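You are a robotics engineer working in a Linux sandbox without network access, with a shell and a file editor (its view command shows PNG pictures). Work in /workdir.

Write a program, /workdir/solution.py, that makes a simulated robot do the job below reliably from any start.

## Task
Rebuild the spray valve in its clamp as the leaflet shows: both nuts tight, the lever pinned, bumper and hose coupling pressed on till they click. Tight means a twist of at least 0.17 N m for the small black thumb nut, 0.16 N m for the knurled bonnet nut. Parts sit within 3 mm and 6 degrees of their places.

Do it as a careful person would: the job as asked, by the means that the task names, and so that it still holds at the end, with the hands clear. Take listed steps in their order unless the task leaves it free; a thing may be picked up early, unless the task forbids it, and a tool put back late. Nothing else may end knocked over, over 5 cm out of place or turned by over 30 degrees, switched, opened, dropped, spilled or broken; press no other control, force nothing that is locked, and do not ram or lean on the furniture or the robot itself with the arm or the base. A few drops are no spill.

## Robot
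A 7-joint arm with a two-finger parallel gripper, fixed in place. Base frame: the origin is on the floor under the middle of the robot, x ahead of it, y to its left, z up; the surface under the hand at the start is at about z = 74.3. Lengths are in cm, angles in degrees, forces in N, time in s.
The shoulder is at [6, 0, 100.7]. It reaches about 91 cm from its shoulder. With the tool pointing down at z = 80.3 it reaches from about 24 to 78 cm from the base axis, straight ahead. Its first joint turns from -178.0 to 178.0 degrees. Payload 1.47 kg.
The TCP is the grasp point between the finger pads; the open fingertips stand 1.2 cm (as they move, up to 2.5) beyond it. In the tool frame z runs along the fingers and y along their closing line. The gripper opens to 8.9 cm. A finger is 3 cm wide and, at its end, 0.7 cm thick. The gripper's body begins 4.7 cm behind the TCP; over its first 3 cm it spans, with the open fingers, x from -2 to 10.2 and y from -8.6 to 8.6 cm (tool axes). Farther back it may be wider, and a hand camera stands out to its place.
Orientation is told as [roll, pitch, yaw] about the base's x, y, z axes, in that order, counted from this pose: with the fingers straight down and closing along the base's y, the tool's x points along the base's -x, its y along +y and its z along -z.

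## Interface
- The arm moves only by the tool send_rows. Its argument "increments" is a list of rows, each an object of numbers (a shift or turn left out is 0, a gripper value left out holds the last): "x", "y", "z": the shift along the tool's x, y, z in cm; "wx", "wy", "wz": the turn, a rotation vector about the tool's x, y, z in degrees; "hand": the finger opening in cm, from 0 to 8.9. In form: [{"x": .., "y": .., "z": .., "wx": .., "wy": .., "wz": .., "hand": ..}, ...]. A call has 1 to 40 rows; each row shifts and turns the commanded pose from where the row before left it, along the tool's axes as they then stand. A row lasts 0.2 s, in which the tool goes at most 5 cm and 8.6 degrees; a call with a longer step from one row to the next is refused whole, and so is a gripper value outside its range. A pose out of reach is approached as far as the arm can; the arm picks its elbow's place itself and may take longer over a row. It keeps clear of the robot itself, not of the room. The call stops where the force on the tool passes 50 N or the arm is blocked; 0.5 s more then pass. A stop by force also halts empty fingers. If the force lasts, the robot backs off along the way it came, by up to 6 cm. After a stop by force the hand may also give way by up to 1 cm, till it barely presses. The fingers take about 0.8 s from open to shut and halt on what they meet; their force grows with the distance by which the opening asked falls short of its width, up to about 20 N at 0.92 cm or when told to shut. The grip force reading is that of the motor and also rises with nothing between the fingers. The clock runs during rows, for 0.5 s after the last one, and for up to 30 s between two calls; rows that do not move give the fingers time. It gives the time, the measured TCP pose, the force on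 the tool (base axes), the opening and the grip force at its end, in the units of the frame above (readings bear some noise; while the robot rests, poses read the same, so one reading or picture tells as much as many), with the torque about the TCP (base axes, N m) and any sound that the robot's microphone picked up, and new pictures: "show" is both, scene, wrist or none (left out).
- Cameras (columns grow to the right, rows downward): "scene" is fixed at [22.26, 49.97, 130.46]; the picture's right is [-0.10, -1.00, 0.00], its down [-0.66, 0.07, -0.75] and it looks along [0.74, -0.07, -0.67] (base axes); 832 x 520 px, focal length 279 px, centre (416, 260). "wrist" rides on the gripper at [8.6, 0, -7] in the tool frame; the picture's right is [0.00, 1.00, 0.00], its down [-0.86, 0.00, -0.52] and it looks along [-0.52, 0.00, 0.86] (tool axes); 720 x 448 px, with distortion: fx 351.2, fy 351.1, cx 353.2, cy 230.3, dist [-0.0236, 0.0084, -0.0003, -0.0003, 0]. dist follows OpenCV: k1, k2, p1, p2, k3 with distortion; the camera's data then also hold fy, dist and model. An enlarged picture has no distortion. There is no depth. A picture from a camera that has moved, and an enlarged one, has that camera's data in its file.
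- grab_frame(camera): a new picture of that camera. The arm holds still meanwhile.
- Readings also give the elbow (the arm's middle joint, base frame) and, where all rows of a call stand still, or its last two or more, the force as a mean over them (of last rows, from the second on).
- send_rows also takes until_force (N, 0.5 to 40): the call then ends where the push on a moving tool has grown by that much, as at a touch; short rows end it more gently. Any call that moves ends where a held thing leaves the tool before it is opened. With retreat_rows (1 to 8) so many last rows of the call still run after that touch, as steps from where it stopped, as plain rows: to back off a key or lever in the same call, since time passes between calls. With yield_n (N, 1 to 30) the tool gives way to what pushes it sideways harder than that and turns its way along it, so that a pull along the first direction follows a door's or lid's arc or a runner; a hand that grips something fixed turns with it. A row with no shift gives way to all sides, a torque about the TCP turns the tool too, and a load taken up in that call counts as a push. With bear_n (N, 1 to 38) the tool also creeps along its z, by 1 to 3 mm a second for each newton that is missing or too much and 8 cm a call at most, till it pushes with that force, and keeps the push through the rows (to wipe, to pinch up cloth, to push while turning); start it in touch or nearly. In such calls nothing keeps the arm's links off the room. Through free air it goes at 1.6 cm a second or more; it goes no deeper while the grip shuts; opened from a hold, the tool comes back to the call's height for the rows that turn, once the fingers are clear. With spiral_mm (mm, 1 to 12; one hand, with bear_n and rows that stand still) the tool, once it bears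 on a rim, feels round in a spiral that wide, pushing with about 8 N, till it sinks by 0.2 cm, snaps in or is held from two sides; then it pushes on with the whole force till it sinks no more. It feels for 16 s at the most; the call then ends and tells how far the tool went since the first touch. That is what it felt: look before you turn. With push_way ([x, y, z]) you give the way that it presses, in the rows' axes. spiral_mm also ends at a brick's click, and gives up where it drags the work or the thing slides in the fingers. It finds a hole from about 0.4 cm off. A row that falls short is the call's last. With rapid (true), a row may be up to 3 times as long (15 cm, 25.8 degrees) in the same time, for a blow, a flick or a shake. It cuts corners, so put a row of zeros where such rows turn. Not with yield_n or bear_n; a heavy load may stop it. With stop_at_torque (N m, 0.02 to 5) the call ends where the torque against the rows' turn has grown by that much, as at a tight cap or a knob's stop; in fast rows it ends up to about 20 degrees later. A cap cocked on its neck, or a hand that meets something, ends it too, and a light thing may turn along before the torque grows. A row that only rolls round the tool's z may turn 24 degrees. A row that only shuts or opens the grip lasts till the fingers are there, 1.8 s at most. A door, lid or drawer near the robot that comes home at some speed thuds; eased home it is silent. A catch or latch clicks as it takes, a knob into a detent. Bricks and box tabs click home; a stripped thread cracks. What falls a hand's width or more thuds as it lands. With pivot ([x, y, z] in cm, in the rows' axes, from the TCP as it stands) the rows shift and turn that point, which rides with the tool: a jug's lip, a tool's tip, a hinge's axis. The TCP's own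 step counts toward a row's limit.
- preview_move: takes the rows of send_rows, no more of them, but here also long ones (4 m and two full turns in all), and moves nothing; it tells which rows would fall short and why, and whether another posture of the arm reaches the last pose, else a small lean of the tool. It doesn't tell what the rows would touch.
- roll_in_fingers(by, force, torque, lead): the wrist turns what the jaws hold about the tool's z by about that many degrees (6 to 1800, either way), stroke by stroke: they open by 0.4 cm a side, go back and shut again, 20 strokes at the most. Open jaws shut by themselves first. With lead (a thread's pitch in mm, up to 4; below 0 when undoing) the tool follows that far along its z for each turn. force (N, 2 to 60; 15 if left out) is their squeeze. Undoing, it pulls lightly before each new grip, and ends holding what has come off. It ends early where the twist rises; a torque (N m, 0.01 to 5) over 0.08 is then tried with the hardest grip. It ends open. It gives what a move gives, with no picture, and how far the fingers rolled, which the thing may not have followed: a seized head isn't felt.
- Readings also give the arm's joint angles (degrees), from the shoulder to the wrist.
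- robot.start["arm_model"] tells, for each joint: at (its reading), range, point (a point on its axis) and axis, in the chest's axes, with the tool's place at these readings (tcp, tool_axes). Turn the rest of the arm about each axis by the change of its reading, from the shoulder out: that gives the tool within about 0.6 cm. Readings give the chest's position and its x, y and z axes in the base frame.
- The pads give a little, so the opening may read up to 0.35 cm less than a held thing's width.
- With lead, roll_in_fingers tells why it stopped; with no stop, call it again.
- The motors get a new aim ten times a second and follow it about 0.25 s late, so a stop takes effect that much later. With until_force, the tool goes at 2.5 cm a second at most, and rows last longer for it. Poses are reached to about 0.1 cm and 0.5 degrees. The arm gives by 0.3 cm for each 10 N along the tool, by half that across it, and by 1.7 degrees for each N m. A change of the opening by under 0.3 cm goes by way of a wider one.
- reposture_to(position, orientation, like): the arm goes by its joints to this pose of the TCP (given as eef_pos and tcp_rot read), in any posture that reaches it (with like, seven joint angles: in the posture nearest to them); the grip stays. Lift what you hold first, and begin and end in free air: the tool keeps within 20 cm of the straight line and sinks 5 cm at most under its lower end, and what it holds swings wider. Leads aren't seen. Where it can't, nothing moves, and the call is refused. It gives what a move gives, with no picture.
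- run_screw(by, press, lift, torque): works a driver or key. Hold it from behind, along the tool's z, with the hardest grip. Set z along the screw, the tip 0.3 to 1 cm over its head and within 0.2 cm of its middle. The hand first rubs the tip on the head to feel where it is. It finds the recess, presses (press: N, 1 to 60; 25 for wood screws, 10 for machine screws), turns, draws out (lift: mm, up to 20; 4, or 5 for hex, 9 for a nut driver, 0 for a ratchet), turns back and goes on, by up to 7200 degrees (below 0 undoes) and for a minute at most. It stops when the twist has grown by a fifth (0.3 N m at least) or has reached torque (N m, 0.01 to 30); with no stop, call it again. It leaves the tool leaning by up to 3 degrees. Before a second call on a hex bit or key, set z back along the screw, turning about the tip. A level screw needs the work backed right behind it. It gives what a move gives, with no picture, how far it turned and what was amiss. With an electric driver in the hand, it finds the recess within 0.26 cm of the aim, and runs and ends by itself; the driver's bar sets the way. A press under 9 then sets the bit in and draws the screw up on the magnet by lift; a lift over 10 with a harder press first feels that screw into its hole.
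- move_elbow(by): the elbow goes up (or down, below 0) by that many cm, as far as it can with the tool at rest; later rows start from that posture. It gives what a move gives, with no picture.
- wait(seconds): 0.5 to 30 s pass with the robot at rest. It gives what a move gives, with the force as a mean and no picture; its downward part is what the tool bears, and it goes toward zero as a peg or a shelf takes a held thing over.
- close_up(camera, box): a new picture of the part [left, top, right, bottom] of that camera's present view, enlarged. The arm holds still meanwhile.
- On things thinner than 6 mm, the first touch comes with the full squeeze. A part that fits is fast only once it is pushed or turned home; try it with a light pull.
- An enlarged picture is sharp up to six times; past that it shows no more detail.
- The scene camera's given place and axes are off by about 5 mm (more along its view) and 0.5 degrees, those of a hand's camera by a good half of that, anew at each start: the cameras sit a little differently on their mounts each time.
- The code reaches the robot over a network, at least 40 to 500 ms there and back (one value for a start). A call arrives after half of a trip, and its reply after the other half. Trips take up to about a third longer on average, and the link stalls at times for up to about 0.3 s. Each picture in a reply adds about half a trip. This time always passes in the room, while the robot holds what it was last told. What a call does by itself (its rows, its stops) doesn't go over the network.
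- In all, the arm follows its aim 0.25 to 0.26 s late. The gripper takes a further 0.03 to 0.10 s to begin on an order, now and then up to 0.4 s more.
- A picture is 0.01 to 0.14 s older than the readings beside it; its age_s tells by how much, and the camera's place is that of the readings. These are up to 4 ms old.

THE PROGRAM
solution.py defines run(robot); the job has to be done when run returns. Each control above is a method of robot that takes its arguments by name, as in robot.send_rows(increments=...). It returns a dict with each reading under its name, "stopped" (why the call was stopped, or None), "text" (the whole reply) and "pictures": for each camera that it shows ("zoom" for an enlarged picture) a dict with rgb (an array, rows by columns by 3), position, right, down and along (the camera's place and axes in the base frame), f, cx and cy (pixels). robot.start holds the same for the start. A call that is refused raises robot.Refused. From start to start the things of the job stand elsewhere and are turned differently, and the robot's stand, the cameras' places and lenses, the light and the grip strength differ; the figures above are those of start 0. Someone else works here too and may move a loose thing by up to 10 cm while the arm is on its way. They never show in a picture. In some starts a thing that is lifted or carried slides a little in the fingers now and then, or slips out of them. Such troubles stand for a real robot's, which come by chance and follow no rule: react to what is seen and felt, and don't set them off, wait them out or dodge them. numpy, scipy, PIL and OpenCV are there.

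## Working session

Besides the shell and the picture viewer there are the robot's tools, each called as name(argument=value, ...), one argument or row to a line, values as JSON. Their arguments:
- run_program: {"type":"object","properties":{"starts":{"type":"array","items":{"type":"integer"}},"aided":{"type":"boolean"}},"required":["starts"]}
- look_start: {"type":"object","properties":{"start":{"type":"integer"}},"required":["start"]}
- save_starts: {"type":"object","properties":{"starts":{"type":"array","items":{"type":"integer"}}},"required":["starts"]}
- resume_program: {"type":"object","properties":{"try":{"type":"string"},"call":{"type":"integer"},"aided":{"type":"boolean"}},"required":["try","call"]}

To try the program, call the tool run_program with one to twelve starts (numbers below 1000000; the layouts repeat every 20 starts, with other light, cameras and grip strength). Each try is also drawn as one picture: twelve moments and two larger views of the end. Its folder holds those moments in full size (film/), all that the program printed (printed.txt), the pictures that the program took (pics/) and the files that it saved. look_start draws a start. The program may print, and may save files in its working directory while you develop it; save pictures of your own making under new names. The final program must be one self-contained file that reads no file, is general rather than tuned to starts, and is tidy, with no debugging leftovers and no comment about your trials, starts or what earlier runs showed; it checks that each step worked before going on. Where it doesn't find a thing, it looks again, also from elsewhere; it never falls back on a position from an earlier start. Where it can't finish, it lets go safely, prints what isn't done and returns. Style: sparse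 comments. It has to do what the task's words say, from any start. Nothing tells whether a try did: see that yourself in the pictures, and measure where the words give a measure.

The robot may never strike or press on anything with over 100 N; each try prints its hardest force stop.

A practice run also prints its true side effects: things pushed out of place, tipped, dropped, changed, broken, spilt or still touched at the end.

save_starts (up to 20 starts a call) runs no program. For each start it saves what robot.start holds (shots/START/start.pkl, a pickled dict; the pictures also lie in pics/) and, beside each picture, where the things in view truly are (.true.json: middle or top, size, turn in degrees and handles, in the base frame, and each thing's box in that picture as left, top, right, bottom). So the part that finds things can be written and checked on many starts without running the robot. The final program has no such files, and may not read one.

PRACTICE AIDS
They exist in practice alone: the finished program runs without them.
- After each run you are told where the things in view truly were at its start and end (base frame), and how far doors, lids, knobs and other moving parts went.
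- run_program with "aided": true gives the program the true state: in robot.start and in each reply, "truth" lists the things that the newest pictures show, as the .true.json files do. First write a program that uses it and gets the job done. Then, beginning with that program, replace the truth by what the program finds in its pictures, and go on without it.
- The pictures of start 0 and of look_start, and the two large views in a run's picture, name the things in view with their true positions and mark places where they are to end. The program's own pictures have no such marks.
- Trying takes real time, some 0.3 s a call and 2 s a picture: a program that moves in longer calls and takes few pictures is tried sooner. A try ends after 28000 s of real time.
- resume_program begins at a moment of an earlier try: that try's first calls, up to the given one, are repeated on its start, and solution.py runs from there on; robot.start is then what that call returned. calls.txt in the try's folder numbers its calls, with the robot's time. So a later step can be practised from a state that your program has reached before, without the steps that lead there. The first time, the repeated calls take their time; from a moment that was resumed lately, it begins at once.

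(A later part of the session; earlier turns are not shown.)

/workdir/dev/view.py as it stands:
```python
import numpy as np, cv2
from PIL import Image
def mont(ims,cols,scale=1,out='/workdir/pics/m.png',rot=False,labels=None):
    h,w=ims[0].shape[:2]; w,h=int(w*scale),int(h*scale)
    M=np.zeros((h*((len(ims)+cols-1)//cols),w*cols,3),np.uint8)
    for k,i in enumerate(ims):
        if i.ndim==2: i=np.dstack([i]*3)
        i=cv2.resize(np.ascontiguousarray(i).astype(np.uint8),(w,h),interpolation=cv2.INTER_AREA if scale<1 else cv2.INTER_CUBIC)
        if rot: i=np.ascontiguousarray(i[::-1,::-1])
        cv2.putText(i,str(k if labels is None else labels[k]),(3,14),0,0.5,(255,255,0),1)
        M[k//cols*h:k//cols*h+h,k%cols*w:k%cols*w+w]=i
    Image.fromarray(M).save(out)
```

run_program(
  starts=[5],
  aided=true,
)

```text
start 5: the program ran to its end; ended at 471 s after 213 calls; force stops 0; side effects: none; picture: runs/030_start5/film.png
truly, at the start (base frame, cm): face gasket middle [28.2, 42.9, 74.5], turned -19.0 degrees; spray face middle [32.8, 60.7, 74.7], turned 150.0 degrees; valve spring middle [47.3, 50.0, 75.2], turned -61.0 degrees; valve stem middle [35.8, 36.5, 75.7], turned -25.0 degrees; grip sleeve middle [49.7, 18.6, 75.6], turned 45.0 degrees; squeeze lever middle [62.5, 29.4, 74.9], turned -8.0 degrees; pivot pin middle [40.4, 21.2, 76.1], turned -45.0 degrees; small black thumb nut middle [53.8, 23.7, 74.9], turned -50.0 degrees; rubber bumper middle [38.1, 52.6, 75.5], turned -124.0 degrees; knurled bonnet nut middle [33.0, 18.9, 75.0], turned -70.0 degrees; hose coupling middle [45.2, 12.7, 75.5], turned -135.0 degrees; spray valve leaflet middle [64.0, 56.0, 87.3], turned -50.0 degrees
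truly, at the end (base frame, cm): face gasket middle [28.2, 42.9, 74.5], turned -19.0 degrees; spray face middle [32.8, 60.7, 74.7], turned 150.0 degrees; valve spring middle [47.3, 50.0, 75.2], turned -61.0 degrees; squeeze lever middle [62.5, 29.4, 74.9], turned -8.0 degrees; small black thumb nut middle [26.9, 33.4, 75.6], turned -110.0 degrees; rubber bumper middle [27.8, 52.8, 77.2], turned 90.0 degrees; spray valve leaflet middle [64.0, 56.0, 87.3], turned -50.0 degrees
lever the fingers have no way to the lever
odd bonnet nut [ 11.8 -12.1   1.4] 90 aimed [ 12.  -12.    1.4]
odd bonnet nut [ 11.9 -12.    0.7] 0 aimed [ 12.  -12.    0.7]
odd thumb nut [  2.8 -14.3   1.3] 90 aimed [  2.9 -14.    1.2]
odd stem [16.5 -7.3  0.5] 99 aimed [16.6 -7.2  0.6]
pin the fingers met something near the pin
odd bumper [-10.3   0.1   2.9] 90 aimed [-10.   -0.    2.8]
```

```bash
cd /workdir/dev; wc -l p*.py dbg.py d*.py lib.py; cat p0_head.py p1_vision.py
```

```text
   185 p0_head.py
   241 p1_vision.py
   211 p2_arm.py
    97 p3_model.py
   195 p4_parts.py
   258 p5_bench.py
   205 p6_grasp.py
   304 p7_job.py
     6 prof.py
   102 dbg.py
    10 d1.py
    14 d2.py
    15 d3.py
    39 d4.py
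    14 d5.py
    11 d6.py
    13 d7.py
    10 d8.py
    15 d9.py
   102 dbg.py
    57 lib.py
  2104 total
"""Rebuilds the spray valve in its clamp. Lengths in cm, angles in degrees, forces in N."""
from copy import copy
from dataclasses import dataclass, field, replace
from itertools import product
from math import acos, atan2, degrees, hypot, sqrt

import cv2
import numpy as np
from scipy.optimize import least_squares
from scipy.spatial import cKDTree
from scipy.spatial.transform import Rotation

X, Y, Z = np.eye(3)
DOWN = np.diag([-1.0, 1.0, -1.0])
CAMERA_AT = np.array([8.626, 0.0, -7.0])
CAMERA_AXES = np.array([[0.0, -0.8561, -0.5168], [1.0, 0.0, 0.0], [0.0, -0.5168, 0.8561]])
WRIST_SIZE = np.array([720, 448])


class Trouble(Exception):
    """A step went wrong in a way that another attempt may mend."""


class GiveUp(Exception):
    """The job cannot be finished."""


# ---------------------------------------------------------------- geometry

def norm(v):
    return hypot(*v)


def unit(v):
    v = np.asarray(v, float)
    return v / (np.linalg.norm(v, axis=-1, keepdims=True) + 1e-12)


def flat(v):
    return np.array([v[0], v[1], 0.0])


def turn(vector):
    return cv2.Rodrigues(np.radians(np.asarray(vector, float)))[0]


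def turn_of(R):
    return np.degrees(cv2.Rodrigues(R)[0][:, 0])


def angle(a, b):
    return degrees(acos(min(1.0, max(-1.0, np.dot(a, b) / (norm(a) * norm(b) + 1e-12)))))


def swing(a, b):
    """The shortest rotation that takes direction a to direction b."""
    axis = np.cross(a, b)
    if norm(axis) < 1e-9:
        axis = np.cross(a, [0.6, 0.8, 0.1])
    return turn(unit(axis) * angle(a, b))


def heading(v):
    return degrees(atan2(v[1], v[0]))


class Pose:
    def __init__(self, p=(0, 0, 0), R=None):
        self.p = np.array(p, float)
        self.R = np.eye(3) if R is None else np.array(R, float)

    def __matmul__(self, other):
        return Pose(self(other.p), self.R @ other.R)

    def __call__(self, points):
        return np.asarray(points, float) @ self.R.T + self.p

    def __add__(self, shift):
        return Pose(self.p + shift, self.R)

    def inv(self):
        return Pose(-self.R.T @ self.p, self.R.T)

    def nudged(self, d):
        """Shifted by d[:3] and turned by d[3:], both in the pose's own axes."""
        return self @ Pose(d[:3], turn(d[3:6]))

    @property
    def axis(self):
        return self.R[:, 2]


def along(p, axis):
    return Pose(p, swing(Z, unit(axis)))


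class Mesh:
    """A closed surface of quads, stored as a grid that wraps round both ways."""

    def __init__(self, grid):
        self.grid = np.asarray(grid, float)
        n, m = self.grid.shape[:2]
        index = np.arange(n * m).reshape(n, m)
        right, below = np.roll(index, -1, 1), np.roll(index, -1, 0)
        self.points = self.grid.reshape(-1, 3)
        self.quads = np.stack([index, right, np.roll(right, -1, 0), below], -1).reshape(-1, 4)
        corners = self.points[self.quads]
        self.middles = corners.mean(1)
        self.normals = np.cross(corners[:, 2] - corners[:, 0], corners[:, 3] - corners[:, 1])
        edges = np.concatenate([np.stack([index, right, index, np.roll(index, 1, 0)], -1),
                                np.stack([index, below, index, np.roll(index, 1, 1)], -1)])
        self.edges = edges.reshape(-1, 4)

    def moved(self, pose):
        return Mesh(pose(self.grid))

    def rim(self, eye, spacing):
        """Points and directions on the edges between faces turned to and from the eye."""
        seen = ((eye - self.middles) * self.normals).sum(1) > 0
        edges = self.edges[seen[self.edges[:, 2]] != seen[self.edges[:, 3]]]
        a, d = self.points[edges[:, 0]], self.points[edges[:, 1]] - self.points[edges[:, 0]]
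        counts = np.ceil(np.linalg.norm(d, axis=1) / spacing - 1e-6).astype(int)
        k = np.repeat(np.arange(len(a)), counts)
        share = (np.arange(len(k)) - np.repeat(np.cumsum(counts) - counts, counts) + 0.5) / counts[k]
        return a[k] + share[:, None] * d[k], unit(d[k])


def lathe(profile, sides=36):
    """A body of revolution about z from its closed (radius, height) outline."""
    r, z = np.array(profile, float).T[:, :, None]
    a = np.linspace(0, 2 * np.pi, sides, endpoint=False)
    return Mesh(np.stack([r * np.cos(a), r * np.sin(a), z + 0 * a], -1))


def tube(inner, outer, low, high, bevel=0.0, inner_bevel=0.0):
    outside = [(outer, low), (outer, high)]
    inside = [(inner, high), (inner, low)]
    if bevel:
        outside = [(outer - bevel, low), (outer, low + bevel), (outer, high - bevel), (outer - bevel, high)]
    if inner_bevel:
        b = inner_bevel
        inside = [(inner + b, high), (inner, high - b), (inner, low + b), (inner + b, low)]
    return lathe(outside + inside)


def loft(sections):
    """A bar along z from its rectangular sections (x0, x1, y0, y1, z)."""
    rings = [np.array([(x0, y0, z), (x1, y0, z), (x1, y1, z), (x0, y1, z)], float)
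             for x0, x1, y0, y1, z in sections]
    return Mesh([rings[0] * 0 + rings[0].mean(0)] + rings + [rings[-1] * 0 + rings[-1].mean(0)])


def box(x0, x1, y0, y1, z0, z1):
    return loft([(x0, x1, y0, y1, z0), (x0, x1, y0, y1, z1)])


def cloud(meshes, spacing=0.35):
    """Points strewn evenly over the meshes."""
    points = []
    for mesh in meshes:
        for a, b, c, d in mesh.points[mesh.quads]:
            s = np.linspace(0, 1, int(max(norm(b - a), norm(c - d)) / spacing) + 2)[:, None, None]
            t = np.linspace(0, 1, int(max(norm(d - a), norm(c - b)) / spacing) + 2)[None, :, None]
            points.append(((a + s * (b - a)) * (1 - t) + (d + s * (c - d)) * t).reshape(-1, 3))
    points = np.concatenate(points)
    return points[np.unique(np.round(points / spacing), axis=0, return_index=True)[1]]


def fingertip(opening):
    """How far the fingertips stand beyond the TCP."""
    return sqrt(5.5 ** 2 - (opening / 2 - 0.9) ** 2) - 3.0


def hand_meshes(opening):
    tip, meshes = fingertip(opening), []
    for side in (-1, 1):
        def section(half, inner, outer, z):
            return (-half, half, *sorted((side * (opening / 2 + inner), side * (opening / 2 + outer))), z)
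        meshes.append(loft([section(1.75, 0.3, 1.95, tip - 4.6), section(1.75, 0.3, 1.95, tip - 3.3),
                            section(1.3, 0.3, 1.4, tip - 3.2), section(1.3, 0.3, 1.3, tip - 1.9)]))
        meshes.append(loft([section(1.55, 0, 0.75, tip - 4.0), section(1.55, 0, 0.75, tip - 0.35),
                            section(1.25, 0, 0.72, tip)]))
    return meshes


# ---------------------------------------------------------------- pictures

class View:
    """A picture with the camera that took it."""

    def __init__(self, picture, camera, tool=None, opening=None, balance=1.0, distance=28.0):
        self.rgb = picture["rgb"].astype(np.float32) * np.float32(balance)
        self.camera, self.tool, self.opening = camera, tool, opening
        self.f = picture["f"]
        self.density = self.f / distance
        self.centre = np.array([picture["cx"], picture["cy"]]) - 0.5
        self.size = np.array(self.rgb.shape[1::-1])
        self.cache = {}

    def project(self, points):
        q = (np.asarray(points) - self.camera.p) @ self.camera.R
        return self.centre + self.f * q[..., :2] / np.maximum(q[..., 2:], 0.5)

    def ray(self, pixels):
        q = (np.asarray(pixels, float) - self.centre) / self.f
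        return np.concatenate([q, np.ones(q.shape[:-1] + (1,))], -1) @ self.camera.R.T

    def on_level(self, pixels, z):
        d = self.ray(pixels)
        return self.camera.p + d * ((z - self.camera.p[2]) / np.minimum(d[..., 2:], -1e-3))

    def scale(self, point):
        """Pixels to the cm at this point."""
        return self.f / max(float((point - self.camera.p) @ self.camera.axis), 0.5)

    def inside(self, pixels, border=0):
        return ((pixels >= border) & (pixels <= self.size - 1 - border)).all(-1)

    def mask(self, meshes, pose=Pose()):
        mask = np.zeros(self.size[::-1], np.uint8)
        for mesh in meshes:
            points = pose(mesh.points)
            ahead = (points - self.camera.p) @ self.camera.axis > 0.5
            seen = ((pose.inv()(self.camera.p) - mesh.middles) * mesh.normals).sum(1) > 0
            pixels = np.round(np.clip(self.project(points), -8000, 8000) * 8).astype(np.int32)
            for quad in pixels[mesh.quads[seen & ahead[mesh.quads].all(1)]]:
                cv2.fillConvexPoly(mask, quad, 1, shift=3)
        return mask

    def window(self, image, point, half):
        """The geometry of a square cut-out round the point, and that cut-out of the image."""
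        cut, side = copy(self), 2 * int(half * self.scale(point)) + 1
        corner = np.round(self.project(point)) - side // 2
        cut.centre, cut.size = self.centre - corner, np.array([side, side])
        return cut, cv2.warpAffine(image, np.c_[np.eye(2), -corner], (side, side), flags=cv2.INTER_NEAREST)

    def hand_mask(self):
        if "hand" not in self.cache:
            meshes = [] if self.tool is None else hand_meshes(self.opening)
            self.cache["hand"] = self.mask(meshes, self.tool)
        return self.cache["hand"]

    def hidden(self, blockers):
        if self.cache.get("blockers") is not blockers:
            self.cache.update(blockers=blockers, hidden=self.hand_mask() | self.mask(blockers))
        return self.cache["hidden"]

    def recoloured(self, gain):
        self.rgb, self.cache = self.rgb * np.float32(gain), {}
        return self

    def disc(self, width):
        size = max(3, int(width * self.density) // 2 * 2 + 1)
        return cv2.getStructuringElement(cv2.MORPH_ELLIPSE, (size, size))

    def colour(self, name):
        """A map that is high where the picture has this colour or texture."""
        if name not in self.cache:
            r, g, b = cv2.split(cv2.GaussianBlur(self.rgb, (0, 0), 0.8))
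            total = r + g + b + 25
            self.cache[name] = {
                "red": lambda: (r - 1.25 * np.maximum(g, b)) / total,
                "blue": lambda: (b - np.maximum(g, r)) / total,
                "brass": lambda: (np.minimum(r, g) - b) / total,
                "green": lambda: (g - (0.75 * r + 0.25 * b)) / total,
                "black": lambda: 0.3 * np.log(100 / (g + 12)) - 3 * np.maximum(
                    (np.ptp([r, g, b], axis=0) - 4) / total - 0.02, 0),
                "steel": lambda: np.dstack([0.25 * np.log(total), 2 * (g - r) / total, 2 * (g - b) / total]),
                "dotted": self.dotted,
                "coil": lambda: self.coil(total),
                "wire": lambda: self.wire(total),
            }[name]()
        return self.cache[name]

    def dotted(self):
        grey = cv2.GaussianBlur(self.rgb.mean(2), (0, 0), max(0.5, 0.03 * self.density))
        ground = cv2.morphologyEx(grey, cv2.MORPH_CLOSE, self.disc(0.4))
        depth = (ground - grey) / (ground + 10) * (ground > 110)
        return cv2.dilate(depth, self.disc(0.55))

    def coil(self, total):
        dx, dy = (cv2.Sobel(np.log(total), -1, *order) / 8 for order in ((1, 0), (0, 1)))
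        xx, xy, yy = (cv2.GaussianBlur(m, (0, 0), 0.22 * self.density) for m in (dx * dx, dx * dy, dy * dy))
        tangle = np.sqrt(np.maximum((xx + yy) / 2 - np.hypot((xx - yy) / 2, xy), 0))
        return tangle - np.maximum(0.45 * cv2.dilate(tangle, self.disc(1.6)) - 0.02, 0)

    def wire(self, total):
        slope = np.hypot(*(cv2.Sobel(np.log(total), -1, *order) / 8 for order in ((1, 0), (0, 1))))
        slope = cv2.morphologyEx(slope, cv2.MORPH_CLOSE, self.disc(0.3))
        return 0.12 * np.log(cv2.morphologyEx(slope, cv2.MORPH_OPEN, self.disc(0.5)) + 0.01)


def sample(image, pixels):
    pixels = np.asarray(pixels, np.float32)
    grid = pixels.reshape(-1, pixels.shape[-2], 2)
    values = cv2.remap(image, grid[..., 0], grid[..., 1], cv2.INTER_LINEAR, borderMode=cv2.BORDER_REPLICATE)
    return values.reshape(pixels.shape[:-1] + image.shape[2:])


def grow(mask, pixels):
    size = 2 * int(round(pixels)) + 1
    return cv2.dilate(mask.astype(np.uint8), np.ones((size, size), np.uint8))


def outline(view, meshes, pose, hidden):
    """Model points on the visible outline, with outward normals in the picture."""
    eye = pose.inv()(view.camera.p)
    rims = [mesh.rim(eye, 0.1) for mesh in meshes]
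    points, ways = (np.concatenate(part) for part in zip(*rims))
    pixels = view.project(pose(points))
    normals = unit((view.project(pose(points + 0.01 * ways)) - pixels) @ [[0, 1], [-1, 0]])
    if not len(points):
        return points, normals
    mask = view.mask(meshes, pose)
    side = 1.0 * sample(mask, pixels - 2 * normals) - sample(mask, pixels + 2 * normals)
    keep = (abs(side) > 0.8) & view.inside(pixels, 3) & (sample(hidden, pixels) == 0)
    return points[keep], (normals * np.sign(side)[:, None])[keep]


def find_edges(image, pixels, normals, reach):
    """Offset along each normal to the best edge within reach, and that edge's strength."""
    steps = np.arange(-int(reach) - 3, int(reach) + 4, dtype=float)
    profile = sample(image, pixels[:, None] + steps[None, :, None] * normals[:, None])
    fall = (profile[:, :-4] + profile[:, 1:-3] - profile[:, 3:-1] - profile[:, 4:]) / 2
    if fall.ndim == 3:
        fall = np.linalg.norm(fall, axis=2)
    steps = steps[2:-2]
    best = (fall * np.exp(-0.5 * (steps / reach) ** 2))[:, 1:-1].argmax(1) + 1
    a, b, c = (fall[np.arange(len(best)), best + k] for k in (-1, 0, 1))
    offset = steps[best] + np.clip(0.5 * (a - c) / np.minimum(a - 2 * b + c, -1e-6), -1, 1)
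    return offset, np.where(b >= np.maximum(a, c), b, 0)


def dot_offsets(view, rings, pose):
    """Like outline and find_edges, for small dots that lie on rings (radius, height)."""
    if "dots" not in view.cache:
        view.cache["dots"] = dark_spots(view, pose.p, 0.075)
    spots, (radii, heights) = view.cache["dots"], np.array(rings).T
    eye, rays = pose.inv()(view.camera.p), view.ray(spots) @ pose.R
    hits = (eye + rays * (heights[0] - eye[2]) / rays[:, 2:]) * [1, 1, 0]
    gaps = abs(np.linalg.norm(hits, axis=1)[:, None] - radii)
    near = gaps.min(1) < 0.3
    points = (unit(hits) * radii[gaps.argmin(1), None] + heights[0] * Z)[near]
    pixels = view.project(pose(points))
    normals = unit((view.project(pose(points + 0.01 * np.cross(Z, points))) - pixels) @ [[0, 1], [-1, 0]])
    offset = ((spots[near] - pixels) * normals).sum(1)
    return tuple(np.repeat(a, 3, 0) for a in (points, normals, offset, np.ones(len(points))))


@dataclass
class Fit:
    pose: Pose
    quality: float = 0.0        # the share of the outline in sight that lies on edges
    length: float = 0.0         # how much of the outline is in sight


def fit_outline(views, looks, pose, slack, reach=0.3, blockers=()):
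    """Moves a model, within the slack (cm and degrees, its own axes), onto its edges in the views.

    looks lists (colour, meshes, meshes that may hide them); blockers are fixed things in the way.
    A seventh unknown lets all edges lie a little outside or inside the model.
    """
    slack, prior = np.maximum(np.r_[slack, 0.015], 1e-4), pose
    hidden = [grow(view.hidden(blockers), 0.04 * view.scale(pose.p) + 1) for view in views]
    steps = np.diag([0.01] * 3 + [0.1] * 3)
    fit = Fit(pose)
    for span in [s for s in (0.8, 0.55, 0.4, 0.3, 0.22, 0.15, 0.1, 0.06, 0.05) if s <= reach]:
        rows, offsets, strengths = [], [], []
        for view, covered in zip(views, hidden):
            scale = view.scale(pose.p)
            for colour, meshes, others in looks:
                cover = covered | grow(view.mask(others, pose), 2) if others else covered
                if colour == "dots":
                    points, normals, offset, strength = dot_offsets(view, meshes, pose)
                else:
                    points, normals = outline(view, meshes, pose, cover)
                if len(points) < 4:
                    continue
                pixels = view.project(pose(points))
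                if colour != "dots":
                    offset, strength = find_edges(view.colour(colour), pixels, normals, max(span * scale, 2.5))
                slopes = [((view.project(pose.nudged(d)(points)) - pixels) * normals).sum(1) / d.sum() for d in steps]
                rows.append(np.c_[np.stack(slopes, 1) / scale, np.full(len(points), colour != "dots")])
                offsets.append(offset / scale)
                strengths.append(strength)
        if not rows:
            return Fit(pose)
        J, offset, strength = np.concatenate(rows), np.concatenate(offsets), np.concatenate(strengths)
        trust = np.clip((strength - 0.02) / 0.06, 0, 1)
        gap = pose.inv() @ prior
        pull, change = np.r_[gap.p, turn_of(gap.R), 0], np.zeros(7)
        noise = 0.03 + 0.15 * span
        for width in (span, span / 2, span / 3, span / 4):
            weight = trust / (1 + ((offset - J @ change) / max(width, 0.015)) ** 2) ** 2 / noise ** 2
            H = (J.T * weight) @ J + np.diag(slack ** -2)
            change = np.linalg.solve(H, (J.T * weight) @ offset + pull / slack ** 2)
        pose = pose.nudged(change)
        good = (abs(offset - J @ change) < 0.025 + 0.7 / scale) & (trust > 0.3)
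        fit = Fit(pose, float(good.mean()), 0.1 * len(good))
    return fit


def blobs(mask, smallest=4):
    """Pixel coordinates of each connected patch."""
    count, labels, stats, _ = cv2.connectedComponentsWithStats(mask.astype(np.uint8))
    for k in range(1, count):
        x, y, w, h, area = stats[k]
        if area >= smallest:
            yield np.argwhere(labels[y:y + h, x:x + w] == k)[:, ::-1] + [x, y]


def dark_spots(view, near, radius):
    """Centres of round dark spots of about this radius."""
    size = radius * view.scale(near)
    red = cv2.GaussianBlur(view.rgb[..., 0], (0, 0), max(0.5, size / 8))
    disc = cv2.getStructuringElement(cv2.MORPH_ELLIPSE, (2 * int(1.5 * size + 1) + 1,) * 2)
    ground = cv2.morphologyEx(red, cv2.MORPH_CLOSE, disc)
    depth = (ground - red) / (ground + 10)
    spots = []
    for pixels in blobs(depth > 0.33, max(4, 0.9 * size ** 2)):
        spread = np.sqrt(np.maximum(np.linalg.eigvalsh(np.cov(pixels.T)), 1e-3)) * 2
        if 0.75 < spread[1] / size < 1.45 and len(pixels) > 0.93 * np.pi * spread.prod():
            spots.append(np.average(pixels, 0, np.minimum(depth[pixels[:, 1], pixels[:, 0]] - 0.3, 0.15)))
    return np.array(spots).reshape(-1, 2)
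```

```bash
cd /workdir/dev; cat p2_arm.py p3_model.py
```

```text
# ---------------------------------------------------------------- the arm

MOUNT = Pose(CAMERA_AT, Rotation.from_matrix(CAMERA_AXES).as_matrix())
OPEN = 8.9
CARRY, SWING = 15.5, 18.0
HAND_CORNERS = np.array([(x, side * y, z) for side in (-1, 1) for x, y, z in (
    (1.5, 5.2, 2.5), (-1.5, 5.2, 2.5), (2, 8.6, -5), (-2, 8.6, -5), (10.8, 4.6, -6), (10.8, 4.6, -10), (-5.7, 1.8, -7),
    (5, 5, -25), (-5, 5, -25))])
WRIST_LENGTH, WRIST_OFFSET, ARM_LENGTH = 24.7, 7.6, 63.5


def attitude(yaw, tilt=(0, 0, 0)):
    return turn(tilt) @ turn(Z * yaw) @ DOWN


def yaw_of(R):
    return heading((R[1, 1] - R[0, 0], -R[1, 0] - R[0, 1]))


def tilt_of(R):
    return turn_of(swing(-Z, R[:, 2]))


def rows_through(start, poses, step, turn_step=8.0):
    rows = []
    for end in poses:
        shift, spin = end.p - start.p, turn_of(start.R.T @ end.R)
        count = int(max(norm(shift) / step, norm(spin) / turn_step)) + 1
        R = start.R
        for _ in range(count):
            rows.append(dict(zip(("x", "y", "z", "wx", "wy", "wz"), (np.r_[R.T @ shift, spin] / count).tolist())))
            R = R @ turn(spin / count)
        start = end
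    return rows


def stated_camera(picture):
    axes = np.array([picture["right"], picture["down"], picture["along"]]).T
    return Pose(picture["position"], Rotation.from_matrix(axes).as_matrix())


class Arm:
    """Moves and pictures, all in the frame in which the wrist camera's places are told."""

    def __init__(self, robot):
        self.robot = robot
        start = robot.start
        self.shoulder = np.array(start["chest position"]) + start["arm_model"]["point"][0]
        self.level = 74.3
        self.mount_error = np.zeros(6)
        self.balance = 1.0
        self.offsets = []
        self.heard = ""
        self.note(start)
        self.aim = self.reading

    def note(self, reply):
        self.reading = Pose(reply["eef_pos"], Rotation.from_euler("xyz", reply["tcp_rot"], True).as_matrix() @ DOWN)
        self.pose = self.reading + self.offset()
        self.opening, self.joints = reply["grip_width"], reply["joint angles"]
        self.force, self.stopped, self.text = np.array(reply["contact_force"]), reply["stopped"], reply["text"]
        self.heard += str(reply.get("heard", ""))

    def offset(self):
        return np.median(self.offsets, 0) if self.offsets else np.zeros(3)

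    def call(self, name, **arguments):
        try:
            reply = getattr(self.robot, name)(**arguments)
        except self.robot.Refused as refusal:
            raise Trouble(f"{name} was refused: {refusal}")
        if "eef_pos" in reply:
            self.note(reply)
            self.aim = self.reading
        return reply

    def flange(self, pose):
        return pose.p - WRIST_LENGTH * pose.axis - self.shoulder

    def twist(self, pose):
        """The hand's turn against the arm; the last joint's dead zone lies round 0."""
        return (yaw_of(pose.R) - heading(self.flange(pose))) % 360

    def wrist(self, pose):
        """The wrist joint's place, from the shoulder."""
        out = self.flange(pose)
        across = out - (out @ pose.axis) * pose.axis
        return out - across * (WRIST_OFFSET / norm(across))

    def strain(self, pose):
        """Zero for an easy pose, about one at the limits of the arm."""
        wrist = self.wrist(pose)
        stretch, level = norm(wrist), norm(wrist[:2])
        slope = atan2(wrist[2], level) - 0.23 - acos(min(1.0, (stretch ** 2 + 346) / (70.2 * stretch)))
        bend = angle([wrist[0], wrist[1], level * np.tan(max(slope, -1.5))], pose.axis)
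        return max(0.0, (stretch - ARM_LENGTH) / 2.5 + 1, (abs(self.twist(pose) - 180) - 115) / 35,
                   (30 - norm((self.flange(pose) - 7 * pose.axis)[:2])) / 8, min(1.0, (40 - bend) / 18))

    def within_reach(self, pose):
        out = flat(self.flange(pose))
        return pose + unit(out) * (max(0.0, 22 - norm(out)) - 1.1 * max(0.0, norm(self.wrist(pose)) - ARM_LENGTH))

    def send(self, rows, **options):
        for first in range(0, len(rows), 40):
            self.call("send_rows", increments=rows[first:first + 40], **options)
            if self.stopped:
                break

    def move(self, *poses, step=3.0, hand=None, rest=1, **options):
        """Goes straight through the poses; tells whether nothing stopped it."""
        rows = rows_through(self.aim + self.offset(), poses, step) + [{} for _ in range(rest)]
        if hand is not None:
            rows[0]["hand"] = float(np.clip(hand, 0, OPEN))
        self.send(rows, **options)
        goal, push = poses[-1], norm(self.force)
        if not self.stopped and self.at(goal, 0.5 + 0.1 * push, 1.5 + 0.1 * push):
            miss = self.pose.p - goal.p
            drift = miss * max(0.0, 1 - 0.05 / (norm(miss) + 1e-6)) * (push < 2.5)
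            self.aim = goal + (drift - self.offset())
        return not self.stopped

    def grip(self, opening):
        aim = self.aim
        self.send([{"hand": float(np.clip(opening, 0, OPEN))}, {}])
        if not self.stopped:
            self.aim = aim

    def way_up(self, pose, height):
        """Back along the fingers, then straight up till the wrist is as high as over a TCP at this height."""
        lack = max(0.0, self.level + height + WRIST_LENGTH - self.shoulder[2] - self.flange(pose)[2])
        back = pose.axis * min(lack / max(-pose.axis[2], 0.1), 6 / (norm(pose.axis[:2]) + 1e-6))
        return self.within_reach(pose + -back), self.within_reach(pose + (lack * Z - flat(back)))

    def reposture(self, pose):
        like = [heading(self.flange(pose)), self.joints[1], 0, self.joints[3], 0, 70, 180 - self.twist(pose)]
        self.call("reposture_to", position=(pose.p - self.offset()).tolist(), like=like,
                  orientation=Rotation.from_matrix(pose.R @ DOWN).as_euler("xyz", True).tolist())
        if not self.stopped:
            self.aim = pose + -self.offset()

    def rise(self):
        way = self.way_up(self.pose, SWING)
        if not self.at(way[-1]):
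            self.move(*way, rest=0)

    def travel(self, goal, hand=None):
        """Swings over everything on the bench and comes down on the goal."""
        self.rise()
        back, above = self.way_up(goal, SWING)
        self.reposture(above)
        if not self.stopped and (not self.at(goal) or hand is not None and abs(hand - self.opening) > 0.2):
            self.move(back, goal, hand=hand, rest=2)
        if self.stopped or not self.at(goal, 0.8):
            raise Trouble(f"the arm did not get there ({self.stopped})")

    def glide(self, goal):
        """Like travel, but slowly and keeping what is held level."""
        (leave, first), (back, last), ends = self.way_up(self.pose, CARRY), self.way_up(goal, CARRY), []
        for pose in (first, last):
            yaw = self.twist(pose) + heading(self.flange(pose))
            ends.append(np.r_[pose.p, yaw, turn(-Z * yaw) @ tilt_of(pose.R)])
        change = abs(ends[1] - ends[0])
        count = int(max(norm(change[:3]) / 1.9, (change[3] + norm(change[4:])) / 7.5)) + 1
        way = [self.within_reach(Pose(q[:3], turn(Z * q[3]) @ turn(q[4:]) @ DOWN)) for q in np.linspace(*ends, count + 1)]
        if self.move(leave, *way, step=2.2, rest=0) and not self.at(last, 0.8):
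            self.travel(goal)
        elif self.stopped or not self.move(back, goal, step=2.0) or not self.at(goal, 0.8):
            raise Trouble(f"the arm did not get there ({self.stopped})")

    def at(self, goal, shift=0.6, spin=2.5):
        return norm(self.pose.p - goal.p) < shift and norm(turn_of(self.pose.R.T @ goal.R)) < spin

    def settle(self, goal, tolerance=0.08):
        """Takes out the drift that a longer move leaves."""
        for _ in range(3):
            if not self.at(goal, tolerance) and norm(self.force) < 2.5 and not self.stopped:
                self.move(goal)

    def camera_pose(self, target, eye, slack):
        """The handiest tool pose with the camera at eye and the target within slack degrees of its axis."""
        poses = []
        for yaw in range(0, 360, 20):
            R = attitude(yaw)
            spin = turn_of(swing(R @ MOUNT.axis, target - eye))
            R = turn(unit(spin) * max(0.0, norm(spin) - slack)) @ R
            poses.append(Pose(eye - R @ MOUNT.p, R))
        return min(poses, key=self.effort)

    def effort(self, pose):
        return (12 * self.strain(pose) ** 2 + angle(pose.axis, -Z) / 8
                + abs(self.twist(pose) - self.twist(self.pose)) / 60)

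    def picture(self, target=None, half=3.0):
        """The wrist camera's whole view, or the part of it within about half cm of the target."""
        middle, size, q = WRIST_SIZE / 2, WRIST_SIZE * 1.0, 28 * Z
        if target is not None:
            q = (self.pose @ MOUNT.nudged(self.mount_error)).inv()(target)
            size = WRIST_SIZE * float(np.clip(2 * half * 351 / max(q[2], 1) / WRIST_SIZE[1], 1 / 6, 1))
            middle = np.clip([353, 230] + 351 * q[:2] / max(q[2], 1), size / 2, WRIST_SIZE - size / 2)
        corners = np.clip(np.r_[middle - size / 2, middle + size / 2], 0, np.tile(WRIST_SIZE, 2))
        picture = self.call("close_up", camera="wrist", box=corners.tolist())["pictures"]["zoom"]
        stated = stated_camera(picture)
        self.offsets.append(stated.p - self.reading(MOUNT.p))
        self.pose = stated @ MOUNT.inv()
        return View(picture, stated.nudged(self.mount_error), self.pose, self.opening, self.balance, max(q[2], 5))

    def look(self, target, eye, half=None, slack=20):
        self.travel(self.within_reach(self.camera_pose(target, eye, slack)), hand=OPEN)
        return self.picture() if half is None else self.picture(target, half)


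# ---------------------------------------------------------------- the valve

# Valve frame: origin on the mat under the head's axis, x along the tube, z up.
BOSS_TOP, RING_TOP, TUBE_HEIGHT, PIN_HEIGHT = 7.5, 6.75, 4.57, 9.02
BORE_X, FORK_X, COLLAR_X, NIPPLE_X = 10.0, 5.4, 12.23, 20.36
HOLES = [(0.565 * x, 0.565 * y, BOSS_TOP) for x in (-1, 1) for y in (-1, 1)]
MARKS = np.array(HOLES + [(BORE_X, 0, RING_TOP), (NIPPLE_X, 0, TUBE_HEIGHT)])
ON_TUBE = along([0, 0, TUBE_HEIGHT], X)
RING = [lathe([(0.925, -0.6), (0.925, -0.05), (0.87, 0), (0.76, 0), (0.64, -0.12), (0.64, -0.6)])]
NIPPLE = [lathe([(0, -1.2), (0.63, -1.2), (0.63, -0.15), (0.5, 0), (0, 0)])]
HANDLE = [tube(0, 0.79, -8.6, -1.2, 0.06)]
BONNET_BOSS = lathe([(0, 4), (1.3, 4), (1.3, 6.1), (0.93, 6.1), (0.93, RING_TOP), (0, RING_TOP)], 18).moved(Pose(BORE_X * X))
VALVE = [
    lathe([(0, 3.05), (1.5, 3.05), (1.6, 4.75), (2.65, 6.15), (2.65, 6.65), (2.2, 6.65), (2.2, 7), (1.38, 7),
           (1.38, BOSS_TOP), (0.3, BOSS_TOP), (0.3, 9.35), (0, 9.35)], 18),
    tube(0, 1.2, 0, COLLAR_X).moved(ON_TUBE),
    tube(0, 0.79, COLLAR_X, NIPPLE_X).moved(ON_TUBE),
    BONNET_BOSS,
    box(4.47, 6.2, -1.04, 1.04, 5, PIN_HEIGHT),
    tube(0, 0.8, -1.04, 1.04).moved(along([FORK_X, 0, PIN_HEIGHT], Y)),
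    tube(0, 0.65, 1.04, 2.05).moved(along([FORK_X, 0, PIN_HEIGHT], Y)),
    box(1.2, 11.2, -3.3, 3.3, 0, 0.7),
    box(3.5, 9.0, -1.7, 1.7, 0.7, 5.1),
]
VALVE_POINTS = cloud(VALVE)
MAT_THICKNESS = 0.3
BENCH_COLOUR = np.array([185.0, 182.0, 178.0])


def white_gain(colours):
    """The gain that gives the brightest of these colours the bench's usual white."""
    colours = colours.reshape(-1, 3)
    grey = colours.mean(1)
    return BENCH_COLOUR / (np.median(colours[grey >= np.percentile(grey, 75)], 0) + 1)


def green_patches(view, level):
    """Bench points of each large green patch, the one with most blue and red things in it first."""
    view = copy(view).recoloured(white_gain(view.rgb))
    green = cv2.morphologyEx((view.colour("green") > 0.045).astype(np.uint8), cv2.MORPH_OPEN, np.ones((3, 3)))
    bright = (view.colour("blue") > 0.15) | (view.colour("red") > 0.25)
    patches = []
    for pixels in blobs(green, 250):
        hull = np.zeros_like(green)
        cv2.fillConvexPoly(hull, cv2.convexHull(pixels.astype(np.int32)), 1)
        patches.append((float(bright[hull > 0].mean()), view.on_level(pixels, level)))
    return sorted(patches, key=lambda patch: -patch[0])


def spot_valve(view, level):
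    """The valve's pose from the row of its three brass parts, or None."""
    spots = [(pixels.mean(0), len(pixels)) for pixels in blobs(grow(view.colour("brass") > 0.16, 1), 25)]
    best = (2.0, None)
    for boss_pixel, area in spots:
        boss = view.on_level(boss_pixel, level + BOSS_TOP)
        if not 2.0 < area / view.scale(boss) ** 2 < 12:
            continue
        for ring_pixel, _ in spots:
            ring = view.on_level(ring_pixel, level + RING_TOP - 0.1)
            pose = Pose(boss - BOSS_TOP * Z, turn(Z * heading(ring - boss)))
            tip = pose([NIPPLE_X - 0.6, 0, TUBE_HEIGHT])
            miss = min(norm(view.on_level(pixel, tip[2]) - tip) for pixel, _ in spots)
            best = min(best, (abs(norm(flat(ring - boss)) - BORE_X) + miss / 2, pose), key=lambda option: option[0])
    return best[1]


def sight_marks(view, valve, reach):
    """The valve's marks that this view shows, as (index, pixel)."""
    marks, found = valve(MARKS), []
    expected, scale = view.project(marks), view.scale(marks[0])
    spots = dark_spots(view, marks[0], 0.18)
    for shift in (spots[:, None] - expected[None, :4]).reshape(-1, 2):
        gaps = np.linalg.norm(spots[:, None] - expected[None, :4] - shift, axis=2)
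        hits = [(k, spots[gaps[:, k].argmin()]) for k in range(4) if gaps[:, k].min() < 0.12 * scale]
        if norm(shift) < 2 * reach * scale and len(hits) > max(2, len(found)):
            found = hits
    for k, meshes, others, axis, length in ((4, RING, [], Z, 5.0), (5, NIPPLE, HANDLE, valve.R[:, 0], 2.2)):
        if view.inside(expected[k], view.scale(marks[k])):
            fit = fit_outline([view], [("brass", meshes, others)], along(marks[k], axis), [reach] * 3 + [0] * 3, reach)
            if fit.quality > 0.6 and fit.quality * fit.length > length:
                found.append((k, view.project(fit.pose.p)))
    return found


def adjust(sights, valve):
    """The valve's pose and the camera's mounting error that explain all sights, and the misses left."""
    def misses(x):
        marks = Pose(x[:3], turn(Z * x[3]))(MARKS)
        seen = np.array([stated.nudged(x[4:]).inv()(marks[k]) for stated, k, _ in sights])
        return seen[:, :2] - seen[:, 2:] * np.array([slope for _, _, slope in sights])

    start = np.r_[valve.p, heading(valve.R[:, 0]), np.zeros(6)]
    slack = np.array([2, 2, 0.5, 5, 0.4, 0.4, 0.5, 0.3, 0.3, 0.3])
    x = least_squares(lambda x: np.r_[misses(x).ravel() / 0.02, (x - start) / slack], start, loss="soft_l1").x
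    return Pose(x[:3], turn(Z * x[3])), x[4:], np.linalg.norm(misses(x), axis=1)
```

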